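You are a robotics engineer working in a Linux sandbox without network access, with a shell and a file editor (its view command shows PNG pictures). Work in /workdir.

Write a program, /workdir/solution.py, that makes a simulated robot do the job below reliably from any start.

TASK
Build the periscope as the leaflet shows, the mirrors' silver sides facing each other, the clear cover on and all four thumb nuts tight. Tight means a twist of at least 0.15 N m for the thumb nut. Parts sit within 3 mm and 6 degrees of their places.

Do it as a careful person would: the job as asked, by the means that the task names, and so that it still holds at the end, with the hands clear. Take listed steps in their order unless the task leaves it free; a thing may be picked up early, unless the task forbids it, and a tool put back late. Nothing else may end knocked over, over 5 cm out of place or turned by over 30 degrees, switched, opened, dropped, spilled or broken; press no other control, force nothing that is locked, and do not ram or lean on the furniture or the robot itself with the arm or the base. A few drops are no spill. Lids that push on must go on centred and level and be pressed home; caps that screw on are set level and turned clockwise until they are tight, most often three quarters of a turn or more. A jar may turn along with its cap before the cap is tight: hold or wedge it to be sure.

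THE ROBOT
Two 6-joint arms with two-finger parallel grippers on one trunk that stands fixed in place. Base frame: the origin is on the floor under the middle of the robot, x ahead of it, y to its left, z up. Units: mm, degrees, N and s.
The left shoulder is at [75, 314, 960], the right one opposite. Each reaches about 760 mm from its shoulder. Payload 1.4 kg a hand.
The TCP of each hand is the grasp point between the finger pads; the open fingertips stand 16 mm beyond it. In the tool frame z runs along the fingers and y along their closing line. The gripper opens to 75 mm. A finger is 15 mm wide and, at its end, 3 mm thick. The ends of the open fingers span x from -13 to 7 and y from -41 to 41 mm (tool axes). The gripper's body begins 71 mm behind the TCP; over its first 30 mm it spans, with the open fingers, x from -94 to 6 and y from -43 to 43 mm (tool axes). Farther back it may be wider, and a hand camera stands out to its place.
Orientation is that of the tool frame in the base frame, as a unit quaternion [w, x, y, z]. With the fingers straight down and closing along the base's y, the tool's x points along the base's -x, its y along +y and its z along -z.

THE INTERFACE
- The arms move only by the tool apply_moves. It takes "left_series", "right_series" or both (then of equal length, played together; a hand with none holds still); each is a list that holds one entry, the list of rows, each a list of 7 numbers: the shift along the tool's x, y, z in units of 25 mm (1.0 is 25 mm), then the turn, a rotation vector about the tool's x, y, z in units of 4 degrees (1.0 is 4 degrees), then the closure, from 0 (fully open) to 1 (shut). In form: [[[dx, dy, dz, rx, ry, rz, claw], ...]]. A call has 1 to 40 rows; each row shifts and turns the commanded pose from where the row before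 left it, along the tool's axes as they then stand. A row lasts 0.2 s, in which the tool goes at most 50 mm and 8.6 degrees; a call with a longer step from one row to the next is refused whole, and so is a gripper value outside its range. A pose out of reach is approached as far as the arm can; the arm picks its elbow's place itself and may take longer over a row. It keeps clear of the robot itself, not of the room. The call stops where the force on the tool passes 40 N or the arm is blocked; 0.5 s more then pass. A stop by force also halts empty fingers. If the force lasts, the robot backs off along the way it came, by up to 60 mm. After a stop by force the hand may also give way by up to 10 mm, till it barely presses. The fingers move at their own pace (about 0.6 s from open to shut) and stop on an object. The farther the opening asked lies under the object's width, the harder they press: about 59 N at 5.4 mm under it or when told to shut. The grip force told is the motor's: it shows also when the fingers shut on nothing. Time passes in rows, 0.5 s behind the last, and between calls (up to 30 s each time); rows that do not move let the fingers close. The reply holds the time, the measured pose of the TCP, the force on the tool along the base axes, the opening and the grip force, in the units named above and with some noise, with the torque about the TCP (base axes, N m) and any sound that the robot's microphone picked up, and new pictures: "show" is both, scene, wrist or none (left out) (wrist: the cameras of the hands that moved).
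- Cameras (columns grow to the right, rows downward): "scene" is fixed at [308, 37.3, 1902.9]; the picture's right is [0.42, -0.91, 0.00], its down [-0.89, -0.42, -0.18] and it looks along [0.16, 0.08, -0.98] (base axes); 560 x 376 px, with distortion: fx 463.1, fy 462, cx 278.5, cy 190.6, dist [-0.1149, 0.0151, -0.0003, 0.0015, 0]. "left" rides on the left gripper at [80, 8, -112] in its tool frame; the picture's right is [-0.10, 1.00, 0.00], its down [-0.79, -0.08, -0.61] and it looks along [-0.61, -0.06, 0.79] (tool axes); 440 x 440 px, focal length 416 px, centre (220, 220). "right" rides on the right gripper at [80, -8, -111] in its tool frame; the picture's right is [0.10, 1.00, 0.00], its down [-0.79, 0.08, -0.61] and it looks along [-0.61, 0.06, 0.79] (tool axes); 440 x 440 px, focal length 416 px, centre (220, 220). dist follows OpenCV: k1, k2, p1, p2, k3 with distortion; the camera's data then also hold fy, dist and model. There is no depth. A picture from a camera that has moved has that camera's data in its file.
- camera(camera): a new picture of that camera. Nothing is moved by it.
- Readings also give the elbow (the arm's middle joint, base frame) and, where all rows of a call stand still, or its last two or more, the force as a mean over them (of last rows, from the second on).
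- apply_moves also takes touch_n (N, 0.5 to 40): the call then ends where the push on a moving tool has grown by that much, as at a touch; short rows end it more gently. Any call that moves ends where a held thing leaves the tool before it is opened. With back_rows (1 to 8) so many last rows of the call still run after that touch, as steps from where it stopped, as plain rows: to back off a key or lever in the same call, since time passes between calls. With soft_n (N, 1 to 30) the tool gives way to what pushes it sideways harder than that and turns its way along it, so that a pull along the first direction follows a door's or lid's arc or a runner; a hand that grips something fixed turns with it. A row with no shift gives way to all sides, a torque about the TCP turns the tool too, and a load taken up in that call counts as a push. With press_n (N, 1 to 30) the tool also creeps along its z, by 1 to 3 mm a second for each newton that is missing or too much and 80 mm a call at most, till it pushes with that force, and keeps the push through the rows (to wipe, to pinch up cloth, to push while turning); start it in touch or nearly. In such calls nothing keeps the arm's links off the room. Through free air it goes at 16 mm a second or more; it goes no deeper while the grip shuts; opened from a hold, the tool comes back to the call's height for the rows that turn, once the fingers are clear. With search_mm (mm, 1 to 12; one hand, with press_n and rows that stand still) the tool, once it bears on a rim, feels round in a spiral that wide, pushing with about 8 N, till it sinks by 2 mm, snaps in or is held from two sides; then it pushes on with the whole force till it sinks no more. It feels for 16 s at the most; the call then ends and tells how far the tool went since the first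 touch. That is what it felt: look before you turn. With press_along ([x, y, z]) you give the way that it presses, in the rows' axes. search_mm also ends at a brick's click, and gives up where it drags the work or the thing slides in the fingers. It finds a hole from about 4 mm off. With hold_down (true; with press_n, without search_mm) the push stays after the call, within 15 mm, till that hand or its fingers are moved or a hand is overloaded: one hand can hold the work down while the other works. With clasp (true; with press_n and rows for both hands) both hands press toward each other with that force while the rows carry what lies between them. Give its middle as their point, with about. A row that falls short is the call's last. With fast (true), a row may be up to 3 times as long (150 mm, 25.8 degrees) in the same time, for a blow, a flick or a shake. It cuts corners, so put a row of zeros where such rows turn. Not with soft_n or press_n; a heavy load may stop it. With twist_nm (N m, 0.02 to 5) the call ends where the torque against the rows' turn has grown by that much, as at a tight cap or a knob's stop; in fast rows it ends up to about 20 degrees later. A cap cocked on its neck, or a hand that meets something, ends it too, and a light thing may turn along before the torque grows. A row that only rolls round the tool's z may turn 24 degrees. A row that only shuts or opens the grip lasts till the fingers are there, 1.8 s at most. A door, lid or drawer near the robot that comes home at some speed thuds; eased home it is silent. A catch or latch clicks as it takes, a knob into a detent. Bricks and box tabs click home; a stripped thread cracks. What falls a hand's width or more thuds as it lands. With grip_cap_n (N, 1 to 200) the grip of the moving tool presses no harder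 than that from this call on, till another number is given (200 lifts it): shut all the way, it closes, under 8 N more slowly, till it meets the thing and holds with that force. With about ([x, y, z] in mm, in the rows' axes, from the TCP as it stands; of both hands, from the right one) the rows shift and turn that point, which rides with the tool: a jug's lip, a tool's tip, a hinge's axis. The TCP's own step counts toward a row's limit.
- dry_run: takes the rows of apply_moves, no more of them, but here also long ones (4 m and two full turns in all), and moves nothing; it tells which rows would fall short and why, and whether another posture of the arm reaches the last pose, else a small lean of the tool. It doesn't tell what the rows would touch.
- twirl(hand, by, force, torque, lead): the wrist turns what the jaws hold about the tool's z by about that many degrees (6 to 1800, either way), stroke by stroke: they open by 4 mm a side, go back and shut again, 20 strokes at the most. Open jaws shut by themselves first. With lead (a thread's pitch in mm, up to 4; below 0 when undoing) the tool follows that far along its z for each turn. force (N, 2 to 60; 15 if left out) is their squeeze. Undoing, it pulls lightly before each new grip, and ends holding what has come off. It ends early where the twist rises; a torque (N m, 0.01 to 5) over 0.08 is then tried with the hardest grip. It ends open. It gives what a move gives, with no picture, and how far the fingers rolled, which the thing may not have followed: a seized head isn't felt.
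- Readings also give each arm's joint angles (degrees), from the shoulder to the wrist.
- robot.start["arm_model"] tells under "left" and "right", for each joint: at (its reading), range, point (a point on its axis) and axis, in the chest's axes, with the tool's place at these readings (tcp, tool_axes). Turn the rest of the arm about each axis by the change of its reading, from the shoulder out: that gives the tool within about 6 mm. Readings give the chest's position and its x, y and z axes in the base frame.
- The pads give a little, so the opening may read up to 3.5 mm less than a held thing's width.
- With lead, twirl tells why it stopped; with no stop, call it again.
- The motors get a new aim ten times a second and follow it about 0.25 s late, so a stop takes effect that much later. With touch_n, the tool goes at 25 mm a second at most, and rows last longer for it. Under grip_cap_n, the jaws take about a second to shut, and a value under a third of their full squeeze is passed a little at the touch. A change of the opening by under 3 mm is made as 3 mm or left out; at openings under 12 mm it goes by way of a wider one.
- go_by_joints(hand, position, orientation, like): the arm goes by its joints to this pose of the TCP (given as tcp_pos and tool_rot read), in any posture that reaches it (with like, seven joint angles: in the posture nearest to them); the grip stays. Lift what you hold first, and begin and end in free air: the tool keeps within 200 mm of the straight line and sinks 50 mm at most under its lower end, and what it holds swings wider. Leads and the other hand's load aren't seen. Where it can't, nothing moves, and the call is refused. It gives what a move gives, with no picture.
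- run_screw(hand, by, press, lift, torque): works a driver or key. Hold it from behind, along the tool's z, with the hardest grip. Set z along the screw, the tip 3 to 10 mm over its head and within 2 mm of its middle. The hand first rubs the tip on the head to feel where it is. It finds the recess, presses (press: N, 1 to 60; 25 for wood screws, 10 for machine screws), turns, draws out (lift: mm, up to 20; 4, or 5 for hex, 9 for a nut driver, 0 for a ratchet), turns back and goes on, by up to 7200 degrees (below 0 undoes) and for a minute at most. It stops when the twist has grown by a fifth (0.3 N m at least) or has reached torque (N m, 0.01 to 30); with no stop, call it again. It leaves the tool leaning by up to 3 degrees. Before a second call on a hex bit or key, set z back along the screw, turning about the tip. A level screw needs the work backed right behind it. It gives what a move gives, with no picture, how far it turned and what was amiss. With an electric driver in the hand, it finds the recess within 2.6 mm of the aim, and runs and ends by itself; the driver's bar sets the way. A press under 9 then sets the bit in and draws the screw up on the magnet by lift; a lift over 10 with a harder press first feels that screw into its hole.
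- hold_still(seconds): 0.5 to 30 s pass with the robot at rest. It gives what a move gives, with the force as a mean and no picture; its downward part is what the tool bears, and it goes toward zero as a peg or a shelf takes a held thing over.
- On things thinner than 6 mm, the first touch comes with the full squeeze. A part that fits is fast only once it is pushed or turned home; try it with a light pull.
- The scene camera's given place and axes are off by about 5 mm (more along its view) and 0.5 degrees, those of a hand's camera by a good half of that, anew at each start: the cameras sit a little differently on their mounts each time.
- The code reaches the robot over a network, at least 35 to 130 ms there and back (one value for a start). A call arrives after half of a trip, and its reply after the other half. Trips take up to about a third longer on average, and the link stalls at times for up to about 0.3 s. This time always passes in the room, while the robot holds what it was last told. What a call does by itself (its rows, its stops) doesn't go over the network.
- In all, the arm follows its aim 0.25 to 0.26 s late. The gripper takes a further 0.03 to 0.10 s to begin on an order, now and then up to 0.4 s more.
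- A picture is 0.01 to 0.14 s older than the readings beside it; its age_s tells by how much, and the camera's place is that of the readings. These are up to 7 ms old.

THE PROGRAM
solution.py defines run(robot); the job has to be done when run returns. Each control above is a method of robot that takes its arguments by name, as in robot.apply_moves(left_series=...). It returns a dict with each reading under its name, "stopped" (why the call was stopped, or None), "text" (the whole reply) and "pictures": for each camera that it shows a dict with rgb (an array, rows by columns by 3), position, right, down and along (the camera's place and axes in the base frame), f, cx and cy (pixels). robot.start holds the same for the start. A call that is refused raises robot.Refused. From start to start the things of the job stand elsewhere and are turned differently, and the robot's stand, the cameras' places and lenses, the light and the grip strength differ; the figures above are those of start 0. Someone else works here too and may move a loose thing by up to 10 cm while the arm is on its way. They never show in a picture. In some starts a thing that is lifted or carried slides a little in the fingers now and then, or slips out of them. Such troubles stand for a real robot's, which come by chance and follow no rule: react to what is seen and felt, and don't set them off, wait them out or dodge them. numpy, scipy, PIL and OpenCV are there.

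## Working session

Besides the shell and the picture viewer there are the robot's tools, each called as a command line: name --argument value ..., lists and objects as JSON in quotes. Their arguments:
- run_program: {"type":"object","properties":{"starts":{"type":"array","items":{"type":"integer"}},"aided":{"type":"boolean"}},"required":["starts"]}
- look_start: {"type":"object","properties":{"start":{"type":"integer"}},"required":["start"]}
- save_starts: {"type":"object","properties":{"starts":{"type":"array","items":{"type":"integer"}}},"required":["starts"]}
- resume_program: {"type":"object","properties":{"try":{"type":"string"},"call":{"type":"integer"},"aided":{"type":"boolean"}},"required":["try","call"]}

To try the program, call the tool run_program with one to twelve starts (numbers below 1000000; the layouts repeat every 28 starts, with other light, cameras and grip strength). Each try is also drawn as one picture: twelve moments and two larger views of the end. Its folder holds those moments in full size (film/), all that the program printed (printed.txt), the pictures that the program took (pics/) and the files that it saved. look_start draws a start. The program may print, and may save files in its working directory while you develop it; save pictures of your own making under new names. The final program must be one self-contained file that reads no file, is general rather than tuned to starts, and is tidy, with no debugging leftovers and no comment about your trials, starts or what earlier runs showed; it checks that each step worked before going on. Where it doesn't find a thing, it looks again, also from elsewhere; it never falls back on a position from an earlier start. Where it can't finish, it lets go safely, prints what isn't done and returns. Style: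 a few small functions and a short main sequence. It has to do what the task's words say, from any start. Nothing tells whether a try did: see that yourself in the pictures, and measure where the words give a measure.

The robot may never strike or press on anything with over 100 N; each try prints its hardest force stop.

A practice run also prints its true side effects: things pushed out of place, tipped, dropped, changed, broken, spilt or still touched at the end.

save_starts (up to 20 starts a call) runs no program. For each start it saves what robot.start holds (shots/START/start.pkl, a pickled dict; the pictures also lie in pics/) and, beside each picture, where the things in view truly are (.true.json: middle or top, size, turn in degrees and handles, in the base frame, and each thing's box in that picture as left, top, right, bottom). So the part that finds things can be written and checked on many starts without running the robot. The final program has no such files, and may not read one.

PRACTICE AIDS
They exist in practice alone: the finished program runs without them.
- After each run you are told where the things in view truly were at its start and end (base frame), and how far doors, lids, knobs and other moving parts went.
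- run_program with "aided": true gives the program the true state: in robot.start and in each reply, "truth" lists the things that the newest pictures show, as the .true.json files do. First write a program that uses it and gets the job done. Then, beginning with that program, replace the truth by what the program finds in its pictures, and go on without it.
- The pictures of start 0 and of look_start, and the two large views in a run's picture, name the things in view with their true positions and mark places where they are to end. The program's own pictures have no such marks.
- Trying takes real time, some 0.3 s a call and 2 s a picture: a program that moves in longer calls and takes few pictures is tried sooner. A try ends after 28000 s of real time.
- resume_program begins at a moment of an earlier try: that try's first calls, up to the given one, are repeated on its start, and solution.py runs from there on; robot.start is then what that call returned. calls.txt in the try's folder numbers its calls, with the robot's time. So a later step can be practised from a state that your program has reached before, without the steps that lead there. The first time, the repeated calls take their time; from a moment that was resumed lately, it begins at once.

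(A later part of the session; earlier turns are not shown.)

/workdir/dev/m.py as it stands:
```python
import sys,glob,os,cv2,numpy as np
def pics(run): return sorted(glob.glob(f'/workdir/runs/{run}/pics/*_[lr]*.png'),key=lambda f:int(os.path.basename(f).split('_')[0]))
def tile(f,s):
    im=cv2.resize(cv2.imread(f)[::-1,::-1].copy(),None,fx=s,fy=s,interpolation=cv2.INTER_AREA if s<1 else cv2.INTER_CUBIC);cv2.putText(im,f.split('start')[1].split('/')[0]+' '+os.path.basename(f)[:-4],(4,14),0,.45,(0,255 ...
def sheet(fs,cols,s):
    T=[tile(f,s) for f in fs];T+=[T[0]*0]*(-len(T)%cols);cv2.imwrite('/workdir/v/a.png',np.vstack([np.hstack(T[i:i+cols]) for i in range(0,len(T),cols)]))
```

run_program --starts '[203,229,232,235,238,241,244,247,250,254,258]'

```text
start 203: the program ran to its end; ended at 2148 s after 1403 calls; force stops 0; side effects: none; picture: runs/035_start203/film.png
truly, at the start (base frame, mm): grooved periscope board middle [503.0, 10.0, 782.0], turned 96.0 degrees; long wall middle [553.0, 288.0, 776.0], turned -90.0 degrees; long wall middle [501.0, 288.0, 776.0], turned -90.0 degrees; end wall middle [449.0, 236.0, 776.0], turned -90.0 degrees; window pane middle [397.0, 236.0, 776.0], turned -90.0 degrees; red-backed mirror middle [345.0, 340.0, 776.0], turned -90.0 degrees; red-backed mirror middle [345.0, 236.0, 776.0], turned -90.0 degrees; periscope cover middle [421.0, -241.0, 768.0], turned 6.0 degrees; thumb nut middle [428.0, -395.0, 749.0], turned -129.0 degrees; thumb nut middle [418.0, -346.0, 761.0], turned -143.0 degrees; thumb nut middle [360.0, -357.0, 761.0], turned -173.0 degrees; thumb nut middle [323.0, -414.0, 753.0], turned 8.0 degrees; cover board middle [425.0, -277.0, 746.0], turned -84.0 degrees;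 wall rack middle [449.0, 288.0, 748.0], turned -90.0 degrees
truly, at the end (base frame, mm): grooved periscope board middle [380.0, -16.0, 782.0], turned -61.0 degrees; long wall middle [365.0, -70.0, 777.0], turned -61.0 degrees; long wall middle [395.0, 37.0, 777.0], turned 119.0 degrees; end wall middle [329.0, 75.0, 777.0], turned 29.0 degrees; end wall middle [430.0, -108.0, 777.0], turned 29.0 degrees; window pane middle [312.0, 26.0, 777.0], turned 119.0 degrees; window pane middle [448.0, -59.0, 777.0], turned -61.0 degrees; red-backed mirror middle [348.0, 41.0, 777.0], turned -16.0 degrees; red-backed mirror middle [411.0, -74.0, 777.0], turned 164.0 degrees; periscope cover middle [380.0, -16.0, 822.0], turned -62.0 degrees; thumb nut middle [480.0, -97.0, 821.0], turned -60.0 degrees; thumb nut middle [366.0, 111.0, 821.0], turned -18.0 degrees; thumb nut middle [280.0, 64.0, 821.0], turned -97.0 degrees; thumb nut middle [394.0, -144.0, 821.0], turned 75.0 degrees; cover board middle [425.0, -277.0, 746.0], turned -84.0 degrees; wall rack middle [449.0, 288.0, 748.0], turned -90.0 degrees
nut 3: 0.28 N m at the wrist
nut 2: 0.26 N m at the wrist
nut 1: 0.30 N m at the wrist
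nut 2: 0.32 N m at the wrist
nut 1: 0.29 N m at the wrist
nut 4: 0.32 N m at the wrist
nut 3: 0.33 N m at the wrist
nut 4: 0.31 N m at the wrist
The periscope is built.

start 229: the program ran to its end; ended at 2222 s after 1475 calls; force stops 0; side effects: none; picture: runs/035_start229/film.png
truly, at the start (base frame, mm): grooved periscope board middle [554.0, -14.0, 782.0], turned -73.0 degrees; long wall middle [656.0, 288.0, 776.0], turned -90.0 degrees; long wall middle [604.0, 288.0, 776.0], turned -90.0 degrees; end wall middle [551.0, 339.0, 776.0], turned -90.0 degrees; end wall middle [552.0, 235.0, 776.0], turned -90.0 degrees; window pane middle [499.0, 339.0, 776.0], turned -90.0 degrees; window pane middle [500.0, 235.0, 776.0], turned -90.0 degrees; red-backed mirror middle [447.0, 339.0, 776.0], turned -90.0 degrees; red-backed mirror middle [448.0, 235.0, 776.0], turned -90.0 degrees; periscope cover middle [550.0, -256.0, 768.0], turned 0.0 degrees; thumb nut middle [395.0, -367.0, 749.0], turned 144.0 degrees; thumb nut middle [629.0, -458.0, 749.0], turned 164.0 degrees; thumb nut middle [452.0, -394.0, 761.0], turned -53.0 degrees; thumb nut middle [511.0, -344.0, 761.0], turned 98.0 degrees; cover board middle [550.0, -292.0, 746.0], turned -90.0 degrees; wall rack middle [552.0, 287.0, 748.0], turned -90.0 degrees
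truly, at the end (base frame, mm): grooved periscope board middle [428.0, -6.0, 782.0], turned -99.0 degrees; long wall middle [384.0, -39.0, 777.0], turned -99.0 degrees; long wall middle [474.0, 27.0, 777.0], turned -99.0 degrees; end wall middle [412.0, -108.0, 777.0], turned 171.0 degrees; end wall middle [445.0, 97.0, 777.0], turned 171.0 degrees; window pane middle [456.0, -81.0, 777.0], turned -99.0 degrees; window pane middle [401.0, 70.0, 777.0], turned 81.0 degrees; red-backed mirror middle [418.0, -71.0, 777.0], turned 126.0 degrees; red-backed mirror middle [439.0, 59.0, 777.0], turned -54.0 degrees; periscope cover middle [429.0, -5.0, 822.0], turned 81.0 degrees; thumb nut middle [399.0, 119.0, 822.0], turned -34.0 degrees; thumb nut middle [361.0, -116.0, 821.0], turned 8.0 degrees; thumb nut middle [458.0, -131.0, 821.0], turned -167.0 degrees; thumb nut middle [496.0, 104.0, 821.0], turned 132.0 degrees; wall rack middle [531.0, 288.0, 748.0], turned -88.0 degrees; cover board middle [550.0, -292.0, 746.0], turned -90.0 degrees
nut 1: 0.31 N m at the wrist
nut 4: 0.25 N m at the wrist
nut 3: 0.28 N m at the wrist
nut 4: 0.29 N m at the wrist
nut 3: 0.29 N m at the wrist
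nut 2: 0.31 N m at the wrist
nut 1: 0.32 N m at the wrist
nut 2: 0.30 N m at the wrist
The periscope is built.

start 232: the program ran to its end; ended at 2417 s after 1634 calls; force stops 0; side effects: none; picture: runs/035_start232/film.png
truly, at the start (base frame, mm): grooved periscope board middle [537.0, 22.0, 782.0], turned -97.0 degrees; long wall middle [653.0, 288.0, 776.0], turned -90.0 degrees; long wall middle [601.0, 288.0, 776.0], turned -90.0 degrees; end wall middle [549.0, 340.0, 776.0], turned -90.0 degrees; end wall middle [549.0, 236.0, 776.0], turned -90.0 degrees; window pane middle [497.0, 340.0, 776.0], turned -90.0 degrees; window pane middle [497.0, 236.0, 776.0], turned -90.0 degrees; red-backed mirror middle [445.0, 340.0, 776.0], turned -90.0 degrees; red-backed mirror middle [445.0, 236.0, 776.0], turned -90.0 degrees; periscope cover middle [550.0, -256.0, 768.0], turned 0.0 degrees; thumb nut middle [404.0, -364.0, 752.0], turned 102.0 degrees; thumb nut middle [491.0, -411.0, 752.0], turned 42.0 degrees; thumb nut middle [543.0, -349.0, 761.0], turned -132.0 degrees; thumb nut middle [609.0, -376.0, 761.0], turned -108.0 degrees; cover board middle [550.0, -292.0, 746.0], turned -90.0 degrees; wall rack middle [549.0, 288.0, 748.0], turned -90.0 degrees
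truly, at the end (base frame, mm): grooved periscope board middle [437.0, -39.0, 782.0], turned 94.0 degrees; long wall middle [401.0, -81.0, 777.0], turned 94.0 degrees; long wall middle [473.0, 3.0, 777.0], turned 94.0 degrees; end wall middle [445.0, -143.0, 777.0], turned 4.0 degrees; end wall middle [429.0, 65.0, 777.0], turned 4.0 degrees; window pane middle [481.0, -106.0, 777.0], turned 94.0 degrees; window pane middle [393.0, 28.0, 777.0], turned 94.0 degrees; red-backed mirror middle [442.0, -105.0, 777.0], turned 139.0 degrees; red-backed mirror middle [432.0, 27.0, 777.0], turned -41.0 degrees; periscope cover middle [436.0, -39.0, 822.0], turned -86.0 degrees; thumb nut middle [495.0, -154.0, 821.0], turned -8.0 degrees; thumb nut middle [477.0, 83.0, 821.0], turned -70.0 degrees; thumb nut middle [379.0, 76.0, 821.0], turned 119.0 degrees; thumb nut middle [397.0, -162.0, 821.0], turned 106.0 degrees; wall rack middle [528.0, 286.0, 748.0], turned -89.0 degrees; cover board middle [550.0, -292.0, 746.0], turned -90.0 degrees
set_part: the long wall does not stand well
nut 3: 0.29 N m at the wrist
nut 2: 0.29 N m at the wrist
nut 4: 0.28 N m at the wrist
nut 3: 0.27 N m at the wrist
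nut 4: 0.31 N m at the wrist
nut 1: 0.29 N m at the wrist
nut 2: 0.29 N m at the wrist
nut 1: 0.30 N m at the wrist
The periscope is built.

start 235: the program ran to its end; ended at 2285 s after 1459 calls; force stops 0; side effects: none; picture: runs/035_start235/film.png
truly, at the start (base frame, mm): grooved periscope board middle [539.0, 110.0, 782.0], turned -34.0 degrees; long wall middle [653.0, 388.0, 776.0], turned -90.0 degrees; long wall middle [601.0, 388.0, 776.0], turned -90.0 degrees; end wall middle [549.0, 440.0, 776.0], turned -90.0 degrees; end wall middle [549.0, 336.0, 776.0], turned -90.0 degrees; window pane middle [497.0, 440.0, 776.0], turned -90.0 degrees; window pane middle [497.0, 336.0, 776.0], turned -90.0 degrees; red-backed mirror middle [445.0, 440.0, 776.0], turned -90.0 degrees; red-backed mirror middle [445.0, 336.0, 776.0], turned -90.0 degrees; periscope cover middle [550.0, -156.0, 768.0], turned 0.0 degrees; thumb nut middle [640.0, -291.0, 761.0], turned -6.0 degrees; thumb nut middle [488.0, -254.0, 761.0], turned 11.0 degrees; thumb nut middle [472.0, -311.0, 749.0], turned 170.0 degrees; thumb nut middle [574.0, -308.0, 752.0], turned -110.0 degrees; wall rack middle [549.0, 388.0, 748.0], turned -90.0 degrees; cover board middle [550.0, -192.0, 746.0], turned -90.0 degrees
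truly, at the end (base frame, mm): grooved periscope board middle [437.0, 68.0, 782.0], turned 74.0 degrees; long wall middle [486.0, 96.0, 777.0], turned -106.0 degrees; end wall middle [467.0, 168.0, 777.0], turned 164.0 degrees; end wall middle [408.0, -32.0, 777.0], turned 164.0 degrees; window pane middle [420.0, 147.0, 777.0], turned -106.0 degrees; red-backed mirror middle [456.0, 132.0, 777.0], turned -61.0 degrees; red-backed mirror middle [419.0, 5.0, 777.0], turned 119.0 degrees; periscope cover middle [438.0, 69.0, 822.0], turned 74.0 degrees; thumb nut middle [518.0, 169.0, 821.0], turned -52.0 degrees; thumb nut middle [451.0, -60.0, 821.0], turned -4.0 degrees; thumb nut middle [423.0, 196.0, 822.0], turned -138.0 degrees; wall rack middle [532.0, 388.0, 748.0], turned -94.0 degrees
nut 4: 0.30 N m at the wrist
nut 3: 0.29 N m at the wrist
nut 4: 0.30 N m at the wrist
nut 3: 0.28 N m at the wrist
nut 1: 0.26 N m at the wrist
nut 2: 0.31 N m at the wrist
nut 1: 0.28 N m at the wrist
nut 2: 0.29 N m at the wrist
The periscope is built.

start 238: the program ran to its end; ended at 2387 s after 1537 calls; force stops 0; side effects: none; picture: runs/035_start238/film.png
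truly, at the start (base frame, mm): grooved periscope board middle [583.0, -65.0, 782.0], turned -180.0 degrees; long wall middle [653.0, 288.0, 776.0], turned -90.0 degrees; long wall middle [601.0, 288.0, 776.0], turned -90.0 degrees; end wall middle [549.0, 340.0, 776.0], turned -90.0 degrees; end wall middle [549.0, 236.0, 776.0], turned -90.0 degrees; window pane middle [497.0, 340.0, 776.0], turned -90.0 degrees; window pane middle [497.0, 236.0, 776.0], turned -90.0 degrees; red-backed mirror middle [445.0, 340.0, 776.0], turned -90.0 degrees; red-backed mirror middle [445.0, 236.0, 776.0], turned -90.0 degrees; periscope cover middle [589.0, -261.0, 768.0], turned -3.0 degrees; thumb nut middle [471.0, -358.0, 761.0], turned -109.0 degrees; thumb nut middle [413.0, -411.0, 749.0], turned -13.0 degrees; thumb nut middle [535.0, -411.0, 749.0], turned -122.0 degrees; thumb nut middle [628.0, -411.0, 749.0], turned -80.0 degrees; cover board middle [550.0, -292.0, 746.0], turned -90.0 degrees; wall rack middle [549.0, 288.0, 748.0], turned -90.0 degrees
truly, at the end (base frame, mm): grooved periscope board middle [439.0, 23.0, 782.0], turned -98.0 degrees; long wall middle [483.0, 57.0, 777.0], turned 82.0 degrees; long wall middle [394.0, -11.0, 777.0], turned -98.0 degrees; end wall middle [453.0, 126.0, 777.0], turned 172.0 degrees; end wall middle [424.0, -80.0, 777.0], turned 172.0 degrees; window pane middle [410.0, 98.0, 777.0], turned -98.0 degrees; window pane middle [468.0, -52.0, 777.0], turned -98.0 degrees; red-backed mirror middle [448.0, 88.0, 777.0], turned -53.0 degrees; red-backed mirror middle [430.0, -43.0, 777.0], turned 127.0 degrees; periscope cover middle [439.0, 23.0, 822.0], turned 82.0 degrees; thumb nut middle [471.0, -102.0, 821.0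], turned 160.0 degrees; thumb nut middle [504.0, 134.0, 821.0], turned -15.0 degrees; thumb nut middle [406.0, 147.0, 821.0], turned 81.0 degrees; wall rack middle [531.0, 291.0, 748.0], turned -87.0 degrees; cover board middle [550.0, -292.0, 746.0], turned -90.0 degrees
nut 4: 0.30 N m at the wrist
nut 1: 0.27 N m at the wrist
nut 3: 0.29 N m at the wrist
nut 4: 0.31 N m at the wrist
nut 3: 0.30 N m at the wrist
nut 2: 0.32 N m at the wrist
nut 1: 0.27 N m at the wrist
nut 2: 0.30 N m at the wrist
The periscope is built.

start 241: the program ran to its end; ended at 2218 s after 1376 calls; force stops 0; side effects: none; picture: runs/035_start241/film.png
truly, at the start (base frame, mm): grooved periscope board middle [489.0, 76.0, 782.0], turned -33.0 degrees; long wall middle [603.0, 338.0, 776.0], turned -90.0 degrees; long wall middle [551.0, 338.0, 776.0], turned -90.0 degrees; end wall middle [499.0, 390.0, 776.0], turned -90.0 degrees; end wall middle [499.0, 286.0, 776.0], turned -90.0 degrees; window pane middle [447.0, 390.0, 776.0], turned -90.0 degrees; window pane middle [447.0, 286.0, 776.0], turned -90.0 degrees; red-backed mirror middle [395.0, 390.0, 776.0], turned -90.0 degrees; red-backed mirror middle [395.0, 286.0, 776.0], turned -90.0 degrees; periscope cover middle [523.0, -184.0, 768.0], turned -7.0 degrees; thumb nut middle [383.0, -270.0, 761.0], turned -157.0 degrees; thumb nut middle [521.0, -320.0, 761.0], turned -35.0 degrees; thumb nut middle [433.0, -330.0, 749.0], turned 29.0 degrees; thumb nut middle [626.0, -326.0, 761.0], turned -98.0 degrees; cover board middle [518.0, -220.0, 746.0], turned -97.0 degrees; wall rack middle [499.0, 338.0, 748.0], turned -90.0 degrees
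truly, at the end (base frame, mm): grooved periscope board middle [398.0, 57.0, 782.0], turned 64.0 degrees; long wall middle [451.0, 75.0, 777.0], turned -117.0 degrees; long wall middle [345.0, 39.0, 777.0], turned -116.0 degrees; end wall middle [445.0, 150.0, 777.0], turned -26.0 degrees; end wall middle [352.0, -36.0, 777.0], turned 154.0 degrees; window pane middle [395.0, 137.0, 777.0], turned -117.0 degrees; red-backed mirror middle [428.0, 116.0, 777.0], turned -71.0 degrees; red-backed mirror middle [369.0, -2.0, 777.0], turned 109.0 degrees; periscope cover middle [398.0, 57.0, 822.0], turned 64.0 degrees; thumb nut middle [389.0, -71.0, 821.0], turned 121.0 degrees; thumb nut middle [495.0, 142.0, 821.0], turned 168.0 degrees; thumb nut middle [301.0, -27.0, 821.0], turned -74.0 degrees; thumb nut middle [407.0, 186.0, 821.0], turned -119.0 degrees; wall rack middle [478.0, 337.0, 748.0], turned -95.0 degrees; cover board middle [518.0, -220.0, 746.0], turned -97.0 degrees
nut 1: 0.29 N m at the wrist
nut 4: 0.26 N m at the wrist
nut 2: 0.29 N m at the wrist
nut 1: 0.30 N m at the wrist
nut 2: 0.30 N m at the wrist
nut 3: 0.31 N m at the wrist
nut 4: 0.29 N m at the wrist
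nut 3: 0.30 N m at the wrist
The periscope is built.

start 244: the program ran to its end; ended at 2127 s after 1364 calls; force stops 0; side effects: none; picture: runs/035_start244/film.png
truly, at the start (base frame, mm): grooved periscope board middle [501.0, 59.0, 782.0], turned -80.0 degrees; long wall middle [603.0, 338.0, 776.0], turned -90.0 degrees; long wall middle [551.0, 338.0, 776.0], turned -90.0 degrees; end wall middle [499.0, 390.0, 776.0], turned -90.0 degrees; end wall middle [499.0, 286.0, 776.0], turned -90.0 degrees; window pane middle [447.0, 390.0, 776.0], turned -90.0 degrees; window pane middle [447.0, 286.0, 776.0], turned -90.0 degrees; red-backed mirror middle [395.0, 390.0, 776.0], turned -90.0 degrees; red-backed mirror middle [395.0, 286.0, 776.0], turned -90.0 degrees; periscope cover middle [500.0, -206.0, 768.0], turned 0.0 degrees; thumb nut middle [375.0, -330.0, 761.0], turned -35.0 degrees; thumb nut middle [433.0, -340.0, 761.0], turned -18.0 degrees; thumb nut middle [583.0, -321.0, 761.0], turned 26.0 degrees; thumb nut middle [493.0, -359.0, 752.0], turned 69.0 degrees; wall rack middle [499.0, 338.0, 748.0], turned -90.0 degrees; cover board middle [500.0, -242.0, 746.0], turned -90.0 degrees
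truly, at the end (base frame, mm): grooved periscope board middle [378.0, 46.0, 782.0], turned -89.0 degrees; long wall middle [339.0, 5.0, 777.0], turned -89.0 degrees; long wall middle [416.0, 86.0, 777.0], turned 91.0 degrees; end wall middle [379.0, -59.0, 777.0], turned -179.0 degrees; end wall middle [376.0, 150.0, 777.0], turned -179.0 degrees; window pane middle [418.0, -24.0, 777.0], turned 91.0 degrees; window pane middle [337.0, 115.0, 777.0], turned 91.0 degrees; red-backed mirror middle [379.0, -21.0, 777.0], turned 136.0 degrees; red-backed mirror middle [377.0, 111.0, 777.0], turned -44.0 degrees; periscope cover middle [377.0, 46.0, 822.0], turned 91.0 degrees; thumb nut middle [330.0, -74.0, 821.0], turned 106.0 degrees; thumb nut middle [327.0, 164.0, 821.0], turned -66.0 degrees; thumb nut middle [425.0, 165.0, 821.0], turned 58.0 degrees; thumb nut middle [428.0, -73.0, 821.0], turned -153.0 degrees; wall rack middle [468.0, 338.0, 748.0], turned -88.0 degrees; cover board middle [500.0, -242.0, 746.0], turned -90.0 degrees
nut 3: 0.31 N m at the wrist
nut 2: 0.28 N m at the wrist
nut 1: 0.30 N m at the wrist
nut 1: 0.31 N m at the wrist
nut 2: 0.29 N m at the wrist
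nut 4: 0.30 N m at the wrist
nut 3: 0.30 N m at the wrist
nut 4: 0.31 N m at the wrist
The periscope is built.

start 247: the program ran to its end; ended at 2127 s after 1423 calls; force stops 0; side effects: none; picture: runs/035_start247/film.png
truly, at the start (base frame, mm): grooved periscope board middle [494.0, 48.0, 782.0], turned 105.0 degrees; long wall middle [603.0, 338.0, 776.0], turned -90.0 degrees; long wall middle [551.0, 338.0, 776.0], turned -90.0 degrees; end wall middle [499.0, 390.0, 776.0], turned -90.0 degrees; end wall middle [499.0, 286.0, 776.0], turned -90.0 degrees; window pane middle [447.0, 390.0, 776.0], turned -90.0 degrees; window pane middle [447.0, 286.0, 776.0], turned -90.0 degrees; red-backed mirror middle [395.0, 390.0, 776.0], turned -90.0 degrees; red-backed mirror middle [395.0, 286.0, 776.0], turned -90.0 degrees; periscope cover middle [500.0, -206.0, 768.0], turned 0.0 degrees; thumb nut middle [373.0, -361.0, 749.0], turned 131.0 degrees; thumb nut middle [438.0, -332.0, 761.0], turned 153.0 degrees; thumb nut middle [500.0, -366.0, 753.0], turned 3.0 degrees; thumb nut middle [577.0, -304.0, 761.0], turned 46.0 degrees; cover board middle [500.0, -242.0, 746.0], turned -90.0 degrees; wall rack middle [499.0, 338.0, 748.0], turned -90.0 degrees
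truly, at the end (base frame, mm): grooved periscope board middle [396.0, 25.0, 782.0], turned -80.0 degrees; long wall middle [427.0, 72.0, 777.0], turned 101.0 degrees; long wall middle [365.0, -21.0, 777.0], turned -79.0 degrees; end wall middle [377.0, 128.0, 777.0], turned 11.0 degrees; end wall middle [416.0, -77.0, 777.0], turned 11.0 degrees; window pane middle [345.0, 87.0, 777.0], turned -80.0 degrees; window pane middle [448.0, -37.0, 777.0], turned -80.0 degrees; red-backed mirror middle [384.0, 90.0, 777.0], turned -35.0 degrees; red-backed mirror middle [409.0, -40.0, 777.0], turned 145.0 degrees; periscope cover middle [396.0, 26.0, 822.0], turned -80.0 degrees; thumb nut middle [370.0, -101.0, 821.0], turned -99.0 degrees; thumb nut middle [423.0, 151.0, 821.0], turned 25.0 degrees; thumb nut middle [466.0, -83.0, 821.0], turned -1.0 degrees; thumb nut middle [326.0, 134.0, 821.0], turned 83.0 degrees; wall rack middle [483.0, 340.0, 748.0], turned -96.0 degrees; cover board middle [500.0, -242.0, 746.0], turned -90.0 degrees
nut 2: 0.28 N m at the wrist
nut 3: 0.27 N m at the wrist
nut 4: 0.30 N m at the wrist
nut 3: 0.31 N m at the wrist
nut 4: 0.31 N m at the wrist
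nut 1: 0.29 N m at the wrist
nut 2: 0.35 N m at the wrist
nut 1: 0.33 N m at the wrist
The periscope is built.

start 250: the program ran to its end; ended at 2245 s after 1475 calls; force stops 0; side effects: none; picture: runs/035_start250/film.png
truly, at the start (base frame, mm): grooved periscope board middle [563.0, -25.0, 782.0], turned 53.0 degrees; long wall middle [653.0, 238.0, 776.0], turned -90.0 degrees; long wall middle [601.0, 238.0, 776.0], turned -90.0 degrees; end wall middle [549.0, 290.0, 776.0], turned -90.0 degrees; end wall middle [549.0, 186.0, 776.0], turned -90.0 degrees; window pane middle [497.0, 290.0, 776.0], turned -90.0 degrees; window pane middle [497.0, 186.0, 776.0], turned -90.0 degrees; red-backed mirror middle [445.0, 290.0, 776.0], turned -90.0 degrees; red-backed mirror middle [445.0, 186.0, 776.0], turned -90.0 degrees; periscope cover middle [496.0, -265.0, 768.0], turned 1.0 degrees; thumb nut middle [414.0, -424.0, 761.0], turned -146.0 degrees; thumb nut middle [517.0, -442.0, 761.0], turned -176.0 degrees; thumb nut middle [560.0, -382.0, 761.0], turned 89.0 degrees; thumb nut middle [622.0, -454.0, 753.0], turned 7.0 degrees; cover board middle [523.0, -343.0, 746.0], turned -82.0 degrees; wall rack middle [549.0, 238.0, 748.0], turned -90.0 degrees
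truly, at the end (base frame, mm): grooved periscope board middle [439.0, -60.0, 782.0], turned -80.0 degrees; long wall middle [407.0, -106.0, 777.0], turned -80.0 degrees; long wall middle [470.0, -14.0, 777.0], turned 101.0 degrees; end wall middle [457.0, -163.0, 777.0], turned 10.0 degrees; end wall middle [419.0, 42.0, 777.0], turned 11.0 degrees; window pane middle [490.0, -122.0, 777.0], turned 101.0 degrees; window pane middle [387.0, 2.0, 777.0], turned 100.0 degrees; red-backed mirror middle [450.0, -125.0, 777.0], turned 145.0 degrees; red-backed mirror middle [426.0, 5.0, 777.0], turned -35.0 degrees; periscope cover middle [439.0, -60.0, 822.0], turned -80.0 degrees; thumb nut middle [369.0, 48.0, 821.0], turned -106.0 degrees; thumb nut middle [465.0, 66.0, 821.0], turned -69.0 degrees; thumb nut middle [412.0, -186.0, 821.0], turned 143.0 degrees; thumb nut middle [509.0, -168.0, 821.0], turned -133.0 degrees; cover board middle [523.0, -343.0, 746.0], turned -82.0 degrees; wall rack middle [538.0, 242.0, 748.0], turned -88.0 degrees
nut 2: 0.29 N m at the wrist
nut 3: 0.29 N m at the wrist
nut 4: 0.32 N m at the wrist
nut 4: 0.30 N m at the wrist
nut 3: 0.30 N m at the wrist
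nut 1: 0.31 N m at the wrist
nut 2: 0.30 N m at the wrist
nut 1: 0.32 N m at the wrist
The periscope is built.

start 254: the program ran to its end; ended at 2336 s after 1458 calls; force stops 0; side effects: none; picture: runs/035_start254/film.png
truly, at the start (base frame, mm): grooved periscope board middle [597.0, 52.0, 782.0], turned -93.0 degrees; long wall middle [603.0, 338.0, 776.0], turned -90.0 degrees; long wall middle [551.0, 338.0, 776.0], turned -90.0 degrees; end wall middle [499.0, 390.0, 776.0], turned -90.0 degrees; end wall middle [499.0, 286.0, 776.0], turned -90.0 degrees; window pane middle [447.0, 390.0, 776.0], turned -90.0 degrees; window pane middle [447.0, 286.0, 776.0], turned -90.0 degrees; red-backed mirror middle [395.0, 390.0, 776.0], turned -90.0 degrees; red-backed mirror middle [395.0, 286.0, 776.0], turned -90.0 degrees; periscope cover middle [503.0, -215.0, 768.0], turned -1.0 degrees; thumb nut middle [373.0, -318.0, 761.0], turned 112.0 degrees; thumb nut middle [446.0, -348.0, 761.0], turned 88.0 degrees; thumb nut middle [629.0, -402.0, 749.0], turned -119.0 degrees; thumb nut middle [578.0, -398.0, 749.0], turned -42.0 degrees; cover board middle [503.0, -251.0, 746.0], turned -91.0 degrees; wall rack middle [499.0, 338.0, 748.0], turned -90.0 degrees
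truly, at the end (base frame, mm): grooved periscope board middle [370.0, 65.0, 782.0], turned 88.0 degrees; long wall middle [411.0, 103.0, 777.0], turned 88.0 degrees; long wall middle [330.0, 27.0, 777.0], turned -92.0 degrees; end wall middle [374.0, 169.0, 777.0], turned -2.0 degrees; end wall middle [366.0, -40.0, 777.0], turned -2.0 degrees; window pane middle [334.0, 136.0, 777.0], turned 88.0 degrees; window pane middle [406.0, -7.0, 777.0], turned -92.0 degrees; red-backed mirror middle [373.0, 131.0, 777.0], turned -48.0 degrees; red-backed mirror middle [367.0, -1.0, 777.0], turned 133.0 degrees; periscope cover middle [370.0, 65.0, 822.0], turned -93.0 degrees; thumb nut middle [326.0, 186.0, 821.0], turned 1.0 degrees; thumb nut middle [424.0, 182.0, 821.0], turned -104.0 degrees; thumb nut middle [414.0, -56.0, 821.0], turned 61.0 degrees; thumb nut middle [316.0, -52.0, 821.0], turned 19.0 degrees; wall rack middle [469.0, 348.0, 748.0], turned -95.0 degrees; cover board middle [503.0, -251.0, 746.0], turned -91.0 degrees
nut 2: 0.34 N m at the wrist
nut 3: 0.31 N m at the wrist
nut 1: 0.29 N m at the wrist
nut 2: 0.30 N m at the wrist
nut 1: 0.31 N m at the wrist
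nut 4: 0.30 N m at the wrist
nut 4: 0.35 N m at the wrist
nut 3: 0.29 N m at the wrist
The periscope is built.

start 258: the program ran to its end; ended at 2204 s after 1476 calls; force stops 0; side effects: none; picture: runs/035_start258/film.png
truly, at the start (base frame, mm): grooved periscope board middle [537.0, -39.0, 782.0], turned 74.0 degrees; long wall middle [603.0, 238.0, 776.0], turned -90.0 degrees; long wall middle [551.0, 238.0, 776.0], turned -90.0 degrees; end wall middle [499.0, 290.0, 776.0], turned -90.0 degrees; end wall middle [499.0, 186.0, 776.0], turned -90.0 degrees; window pane middle [447.0, 290.0, 776.0], turned -90.0 degrees; window pane middle [447.0, 186.0, 776.0], turned -90.0 degrees; red-backed mirror middle [395.0, 290.0, 776.0], turned -90.0 degrees; red-backed mirror middle [395.0, 186.0, 776.0], turned -90.0 degrees; periscope cover middle [486.0, -318.0, 768.0], turned 5.0 degrees; thumb nut middle [585.0, -441.0, 761.0], turned 77.0 degrees; thumb nut middle [452.0, -452.0, 761.0], turned -14.0 degrees; thumb nut middle [506.0, -435.0, 761.0], turned -161.0 degrees; thumb nut middle [653.0, -419.0, 753.0], turned 88.0 degrees; cover board middle [489.0, -354.0, 746.0], turned -85.0 degrees; wall rack middle [499.0, 238.0, 748.0], turned -90.0 degrees
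truly, at the end (base frame, mm): grooved periscope board middle [389.0, -101.0, 782.0], turned 95.0 degrees; long wall middle [425.0, -59.0, 777.0], turned 95.0 degrees; long wall middle [353.0, -144.0, 777.0], turned -85.0 degrees; end wall middle [380.0, 2.0, 777.0], turned -175.0 degrees; end wall middle [397.0, -205.0, 777.0], turned -175.0 degrees; window pane middle [344.0, -34.0, 777.0], turned -85.0 degrees; window pane middle [433.0, -168.0, 777.0], turned -86.0 degrees; red-backed mirror middle [384.0, -36.0, 777.0], turned -40.0 degrees; red-backed mirror middle [394.0, -167.0, 777.0], turned 140.0 degrees; periscope cover middle [389.0, -101.0, 822.0], turned 95.0 degrees; thumb nut middle [448.0, -216.0, 821.0], turned -58.0 degrees; thumb nut middle [350.0, -224.0, 821.0], turned -3.0 degrees; thumb nut middle [428.0, 21.0, 821.0], turned 20.0 degrees; cover board middle [489.0, -354.0, 746.0], turned -85.0 degrees; wall rack middle [483.0, 240.0, 748.0], turned -83.0 degrees
nut 4: 0.28 N m at the wrist
nut 2: 0.28 N m at the wrist
nut 3: 0.27 N m at the wrist
nut 4: 0.26 N m at the wrist
nut 3: 0.30 N m at the wrist
nut 1: 0.31 N m at the wrist
nut 2: 0.30 N m at the wrist
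nut 1: 0.29 N m at the wrist
The periscope is built.
```

```bash
cd /workdir/dev; cmp ../solution.py /tmp/final_035.py && cmp ../solution.py ../runs/035_start258/solution.py && echo same; wc -l /tmp/ih_c.out; awk '{d=($6-$10);if (d*d>2) print}' /tmp/ih_c.out; python - <<'EOF'
from m import *
fs=[]
for s in (235,238,241,258):
    P=pics(f'035_start{s}')[-34:]
    R=[f for f in P if 'right' in f];L=[f for f in P if 'left' in f]
    fs+=[R[-1],R[-3],R[-5],L[-1],L[-3],L[-5]]
sheet(fs,6,.6)
EOF
```

```text
same
115 /tmp/ih_c.out
028 147 108 endwall -1.9 -3.7 -0.4 | -2.1 -1.7 -0.6 | -3.8 -3.7 -1.7 | -1.7 -3.7 -1.7
028 149 325 pane -0.4 -9.0 -0.1 | -1.1 -6.7 -0.8 | -9.0 -9.0 -6.7 | -9.0 -1.8 -6.7
028 150 115 endwall -0.7 -1.1 1.0 | -0.7 0.8 0.1 | -1.1 -1.0 -1.2 | -0.7 0.8 1.0
028 166 319 pane 1.6 -0.6 0.7 | 0.8 1.8 0.3 | -0.6 -0.8 1.9 | -0.5 1.9 1.8
032 181 104 endwall -0.8 -5.6 -0.3 | -1.7 -2.9 -0.6 | -4.0 -5.8 -5.6 | -2.9 -5.7 -0.8
032 181 146 endwall -1.0 -4.4 1.7 | -1.3 -0.2 0.7 | -4.5 -4.3 -4.4 | -4.5 -0.1 -0.2
```

View /workdir/v/a.png

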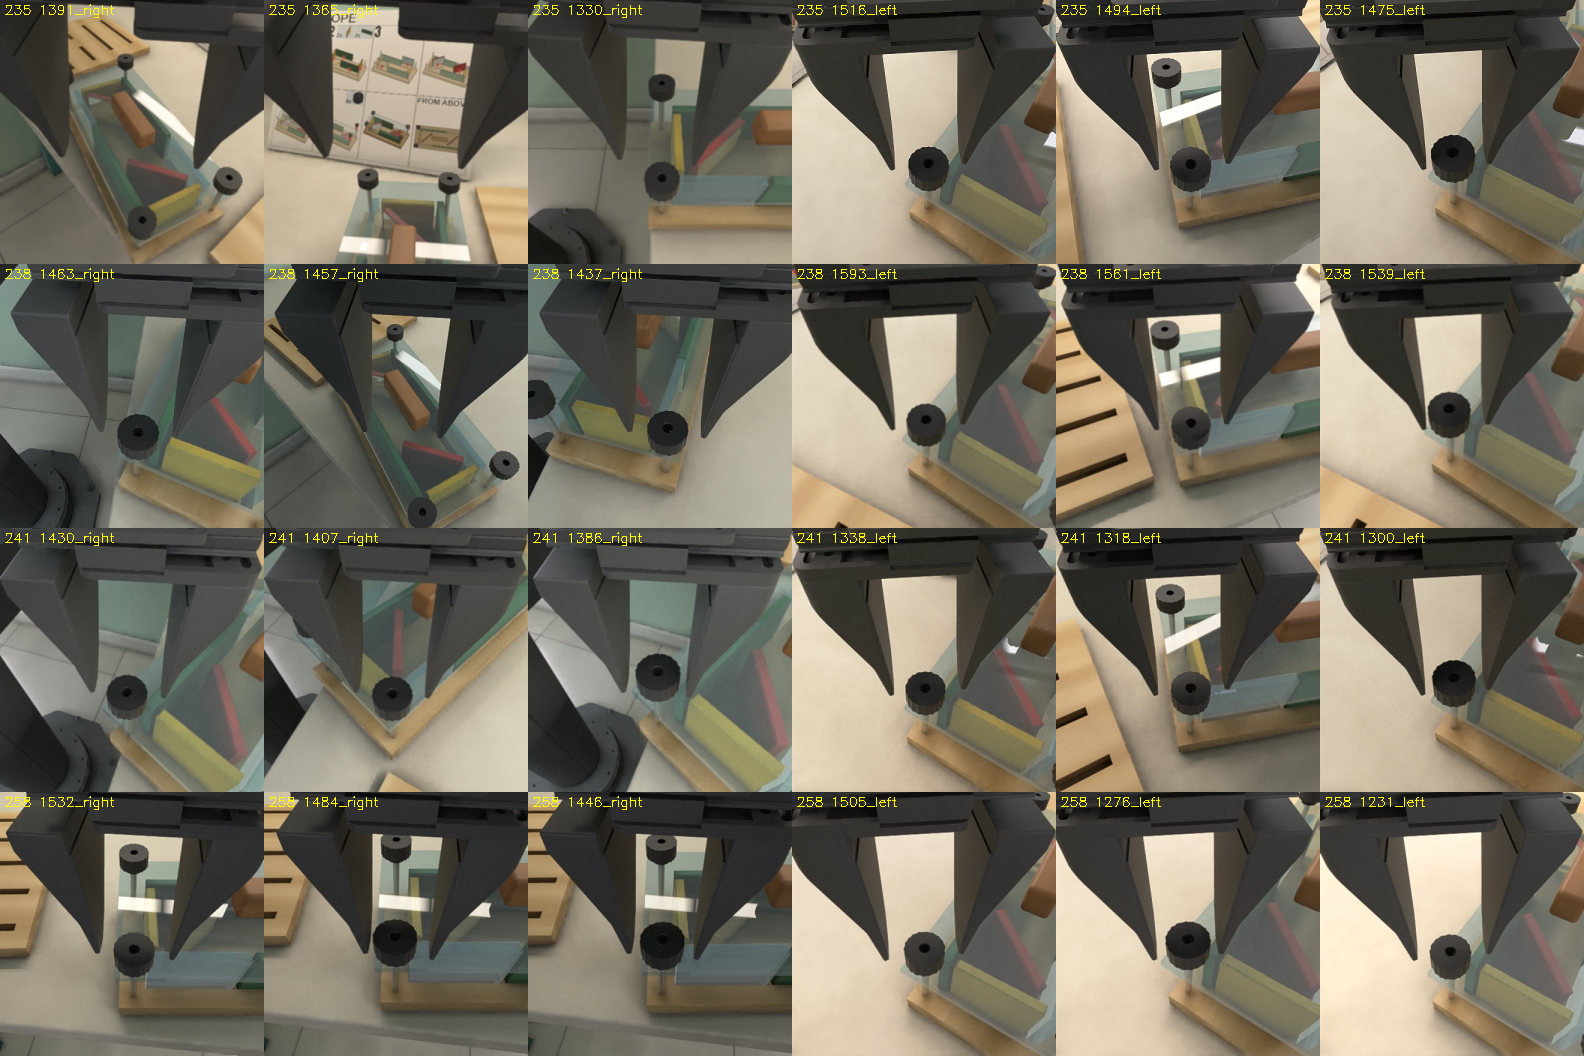

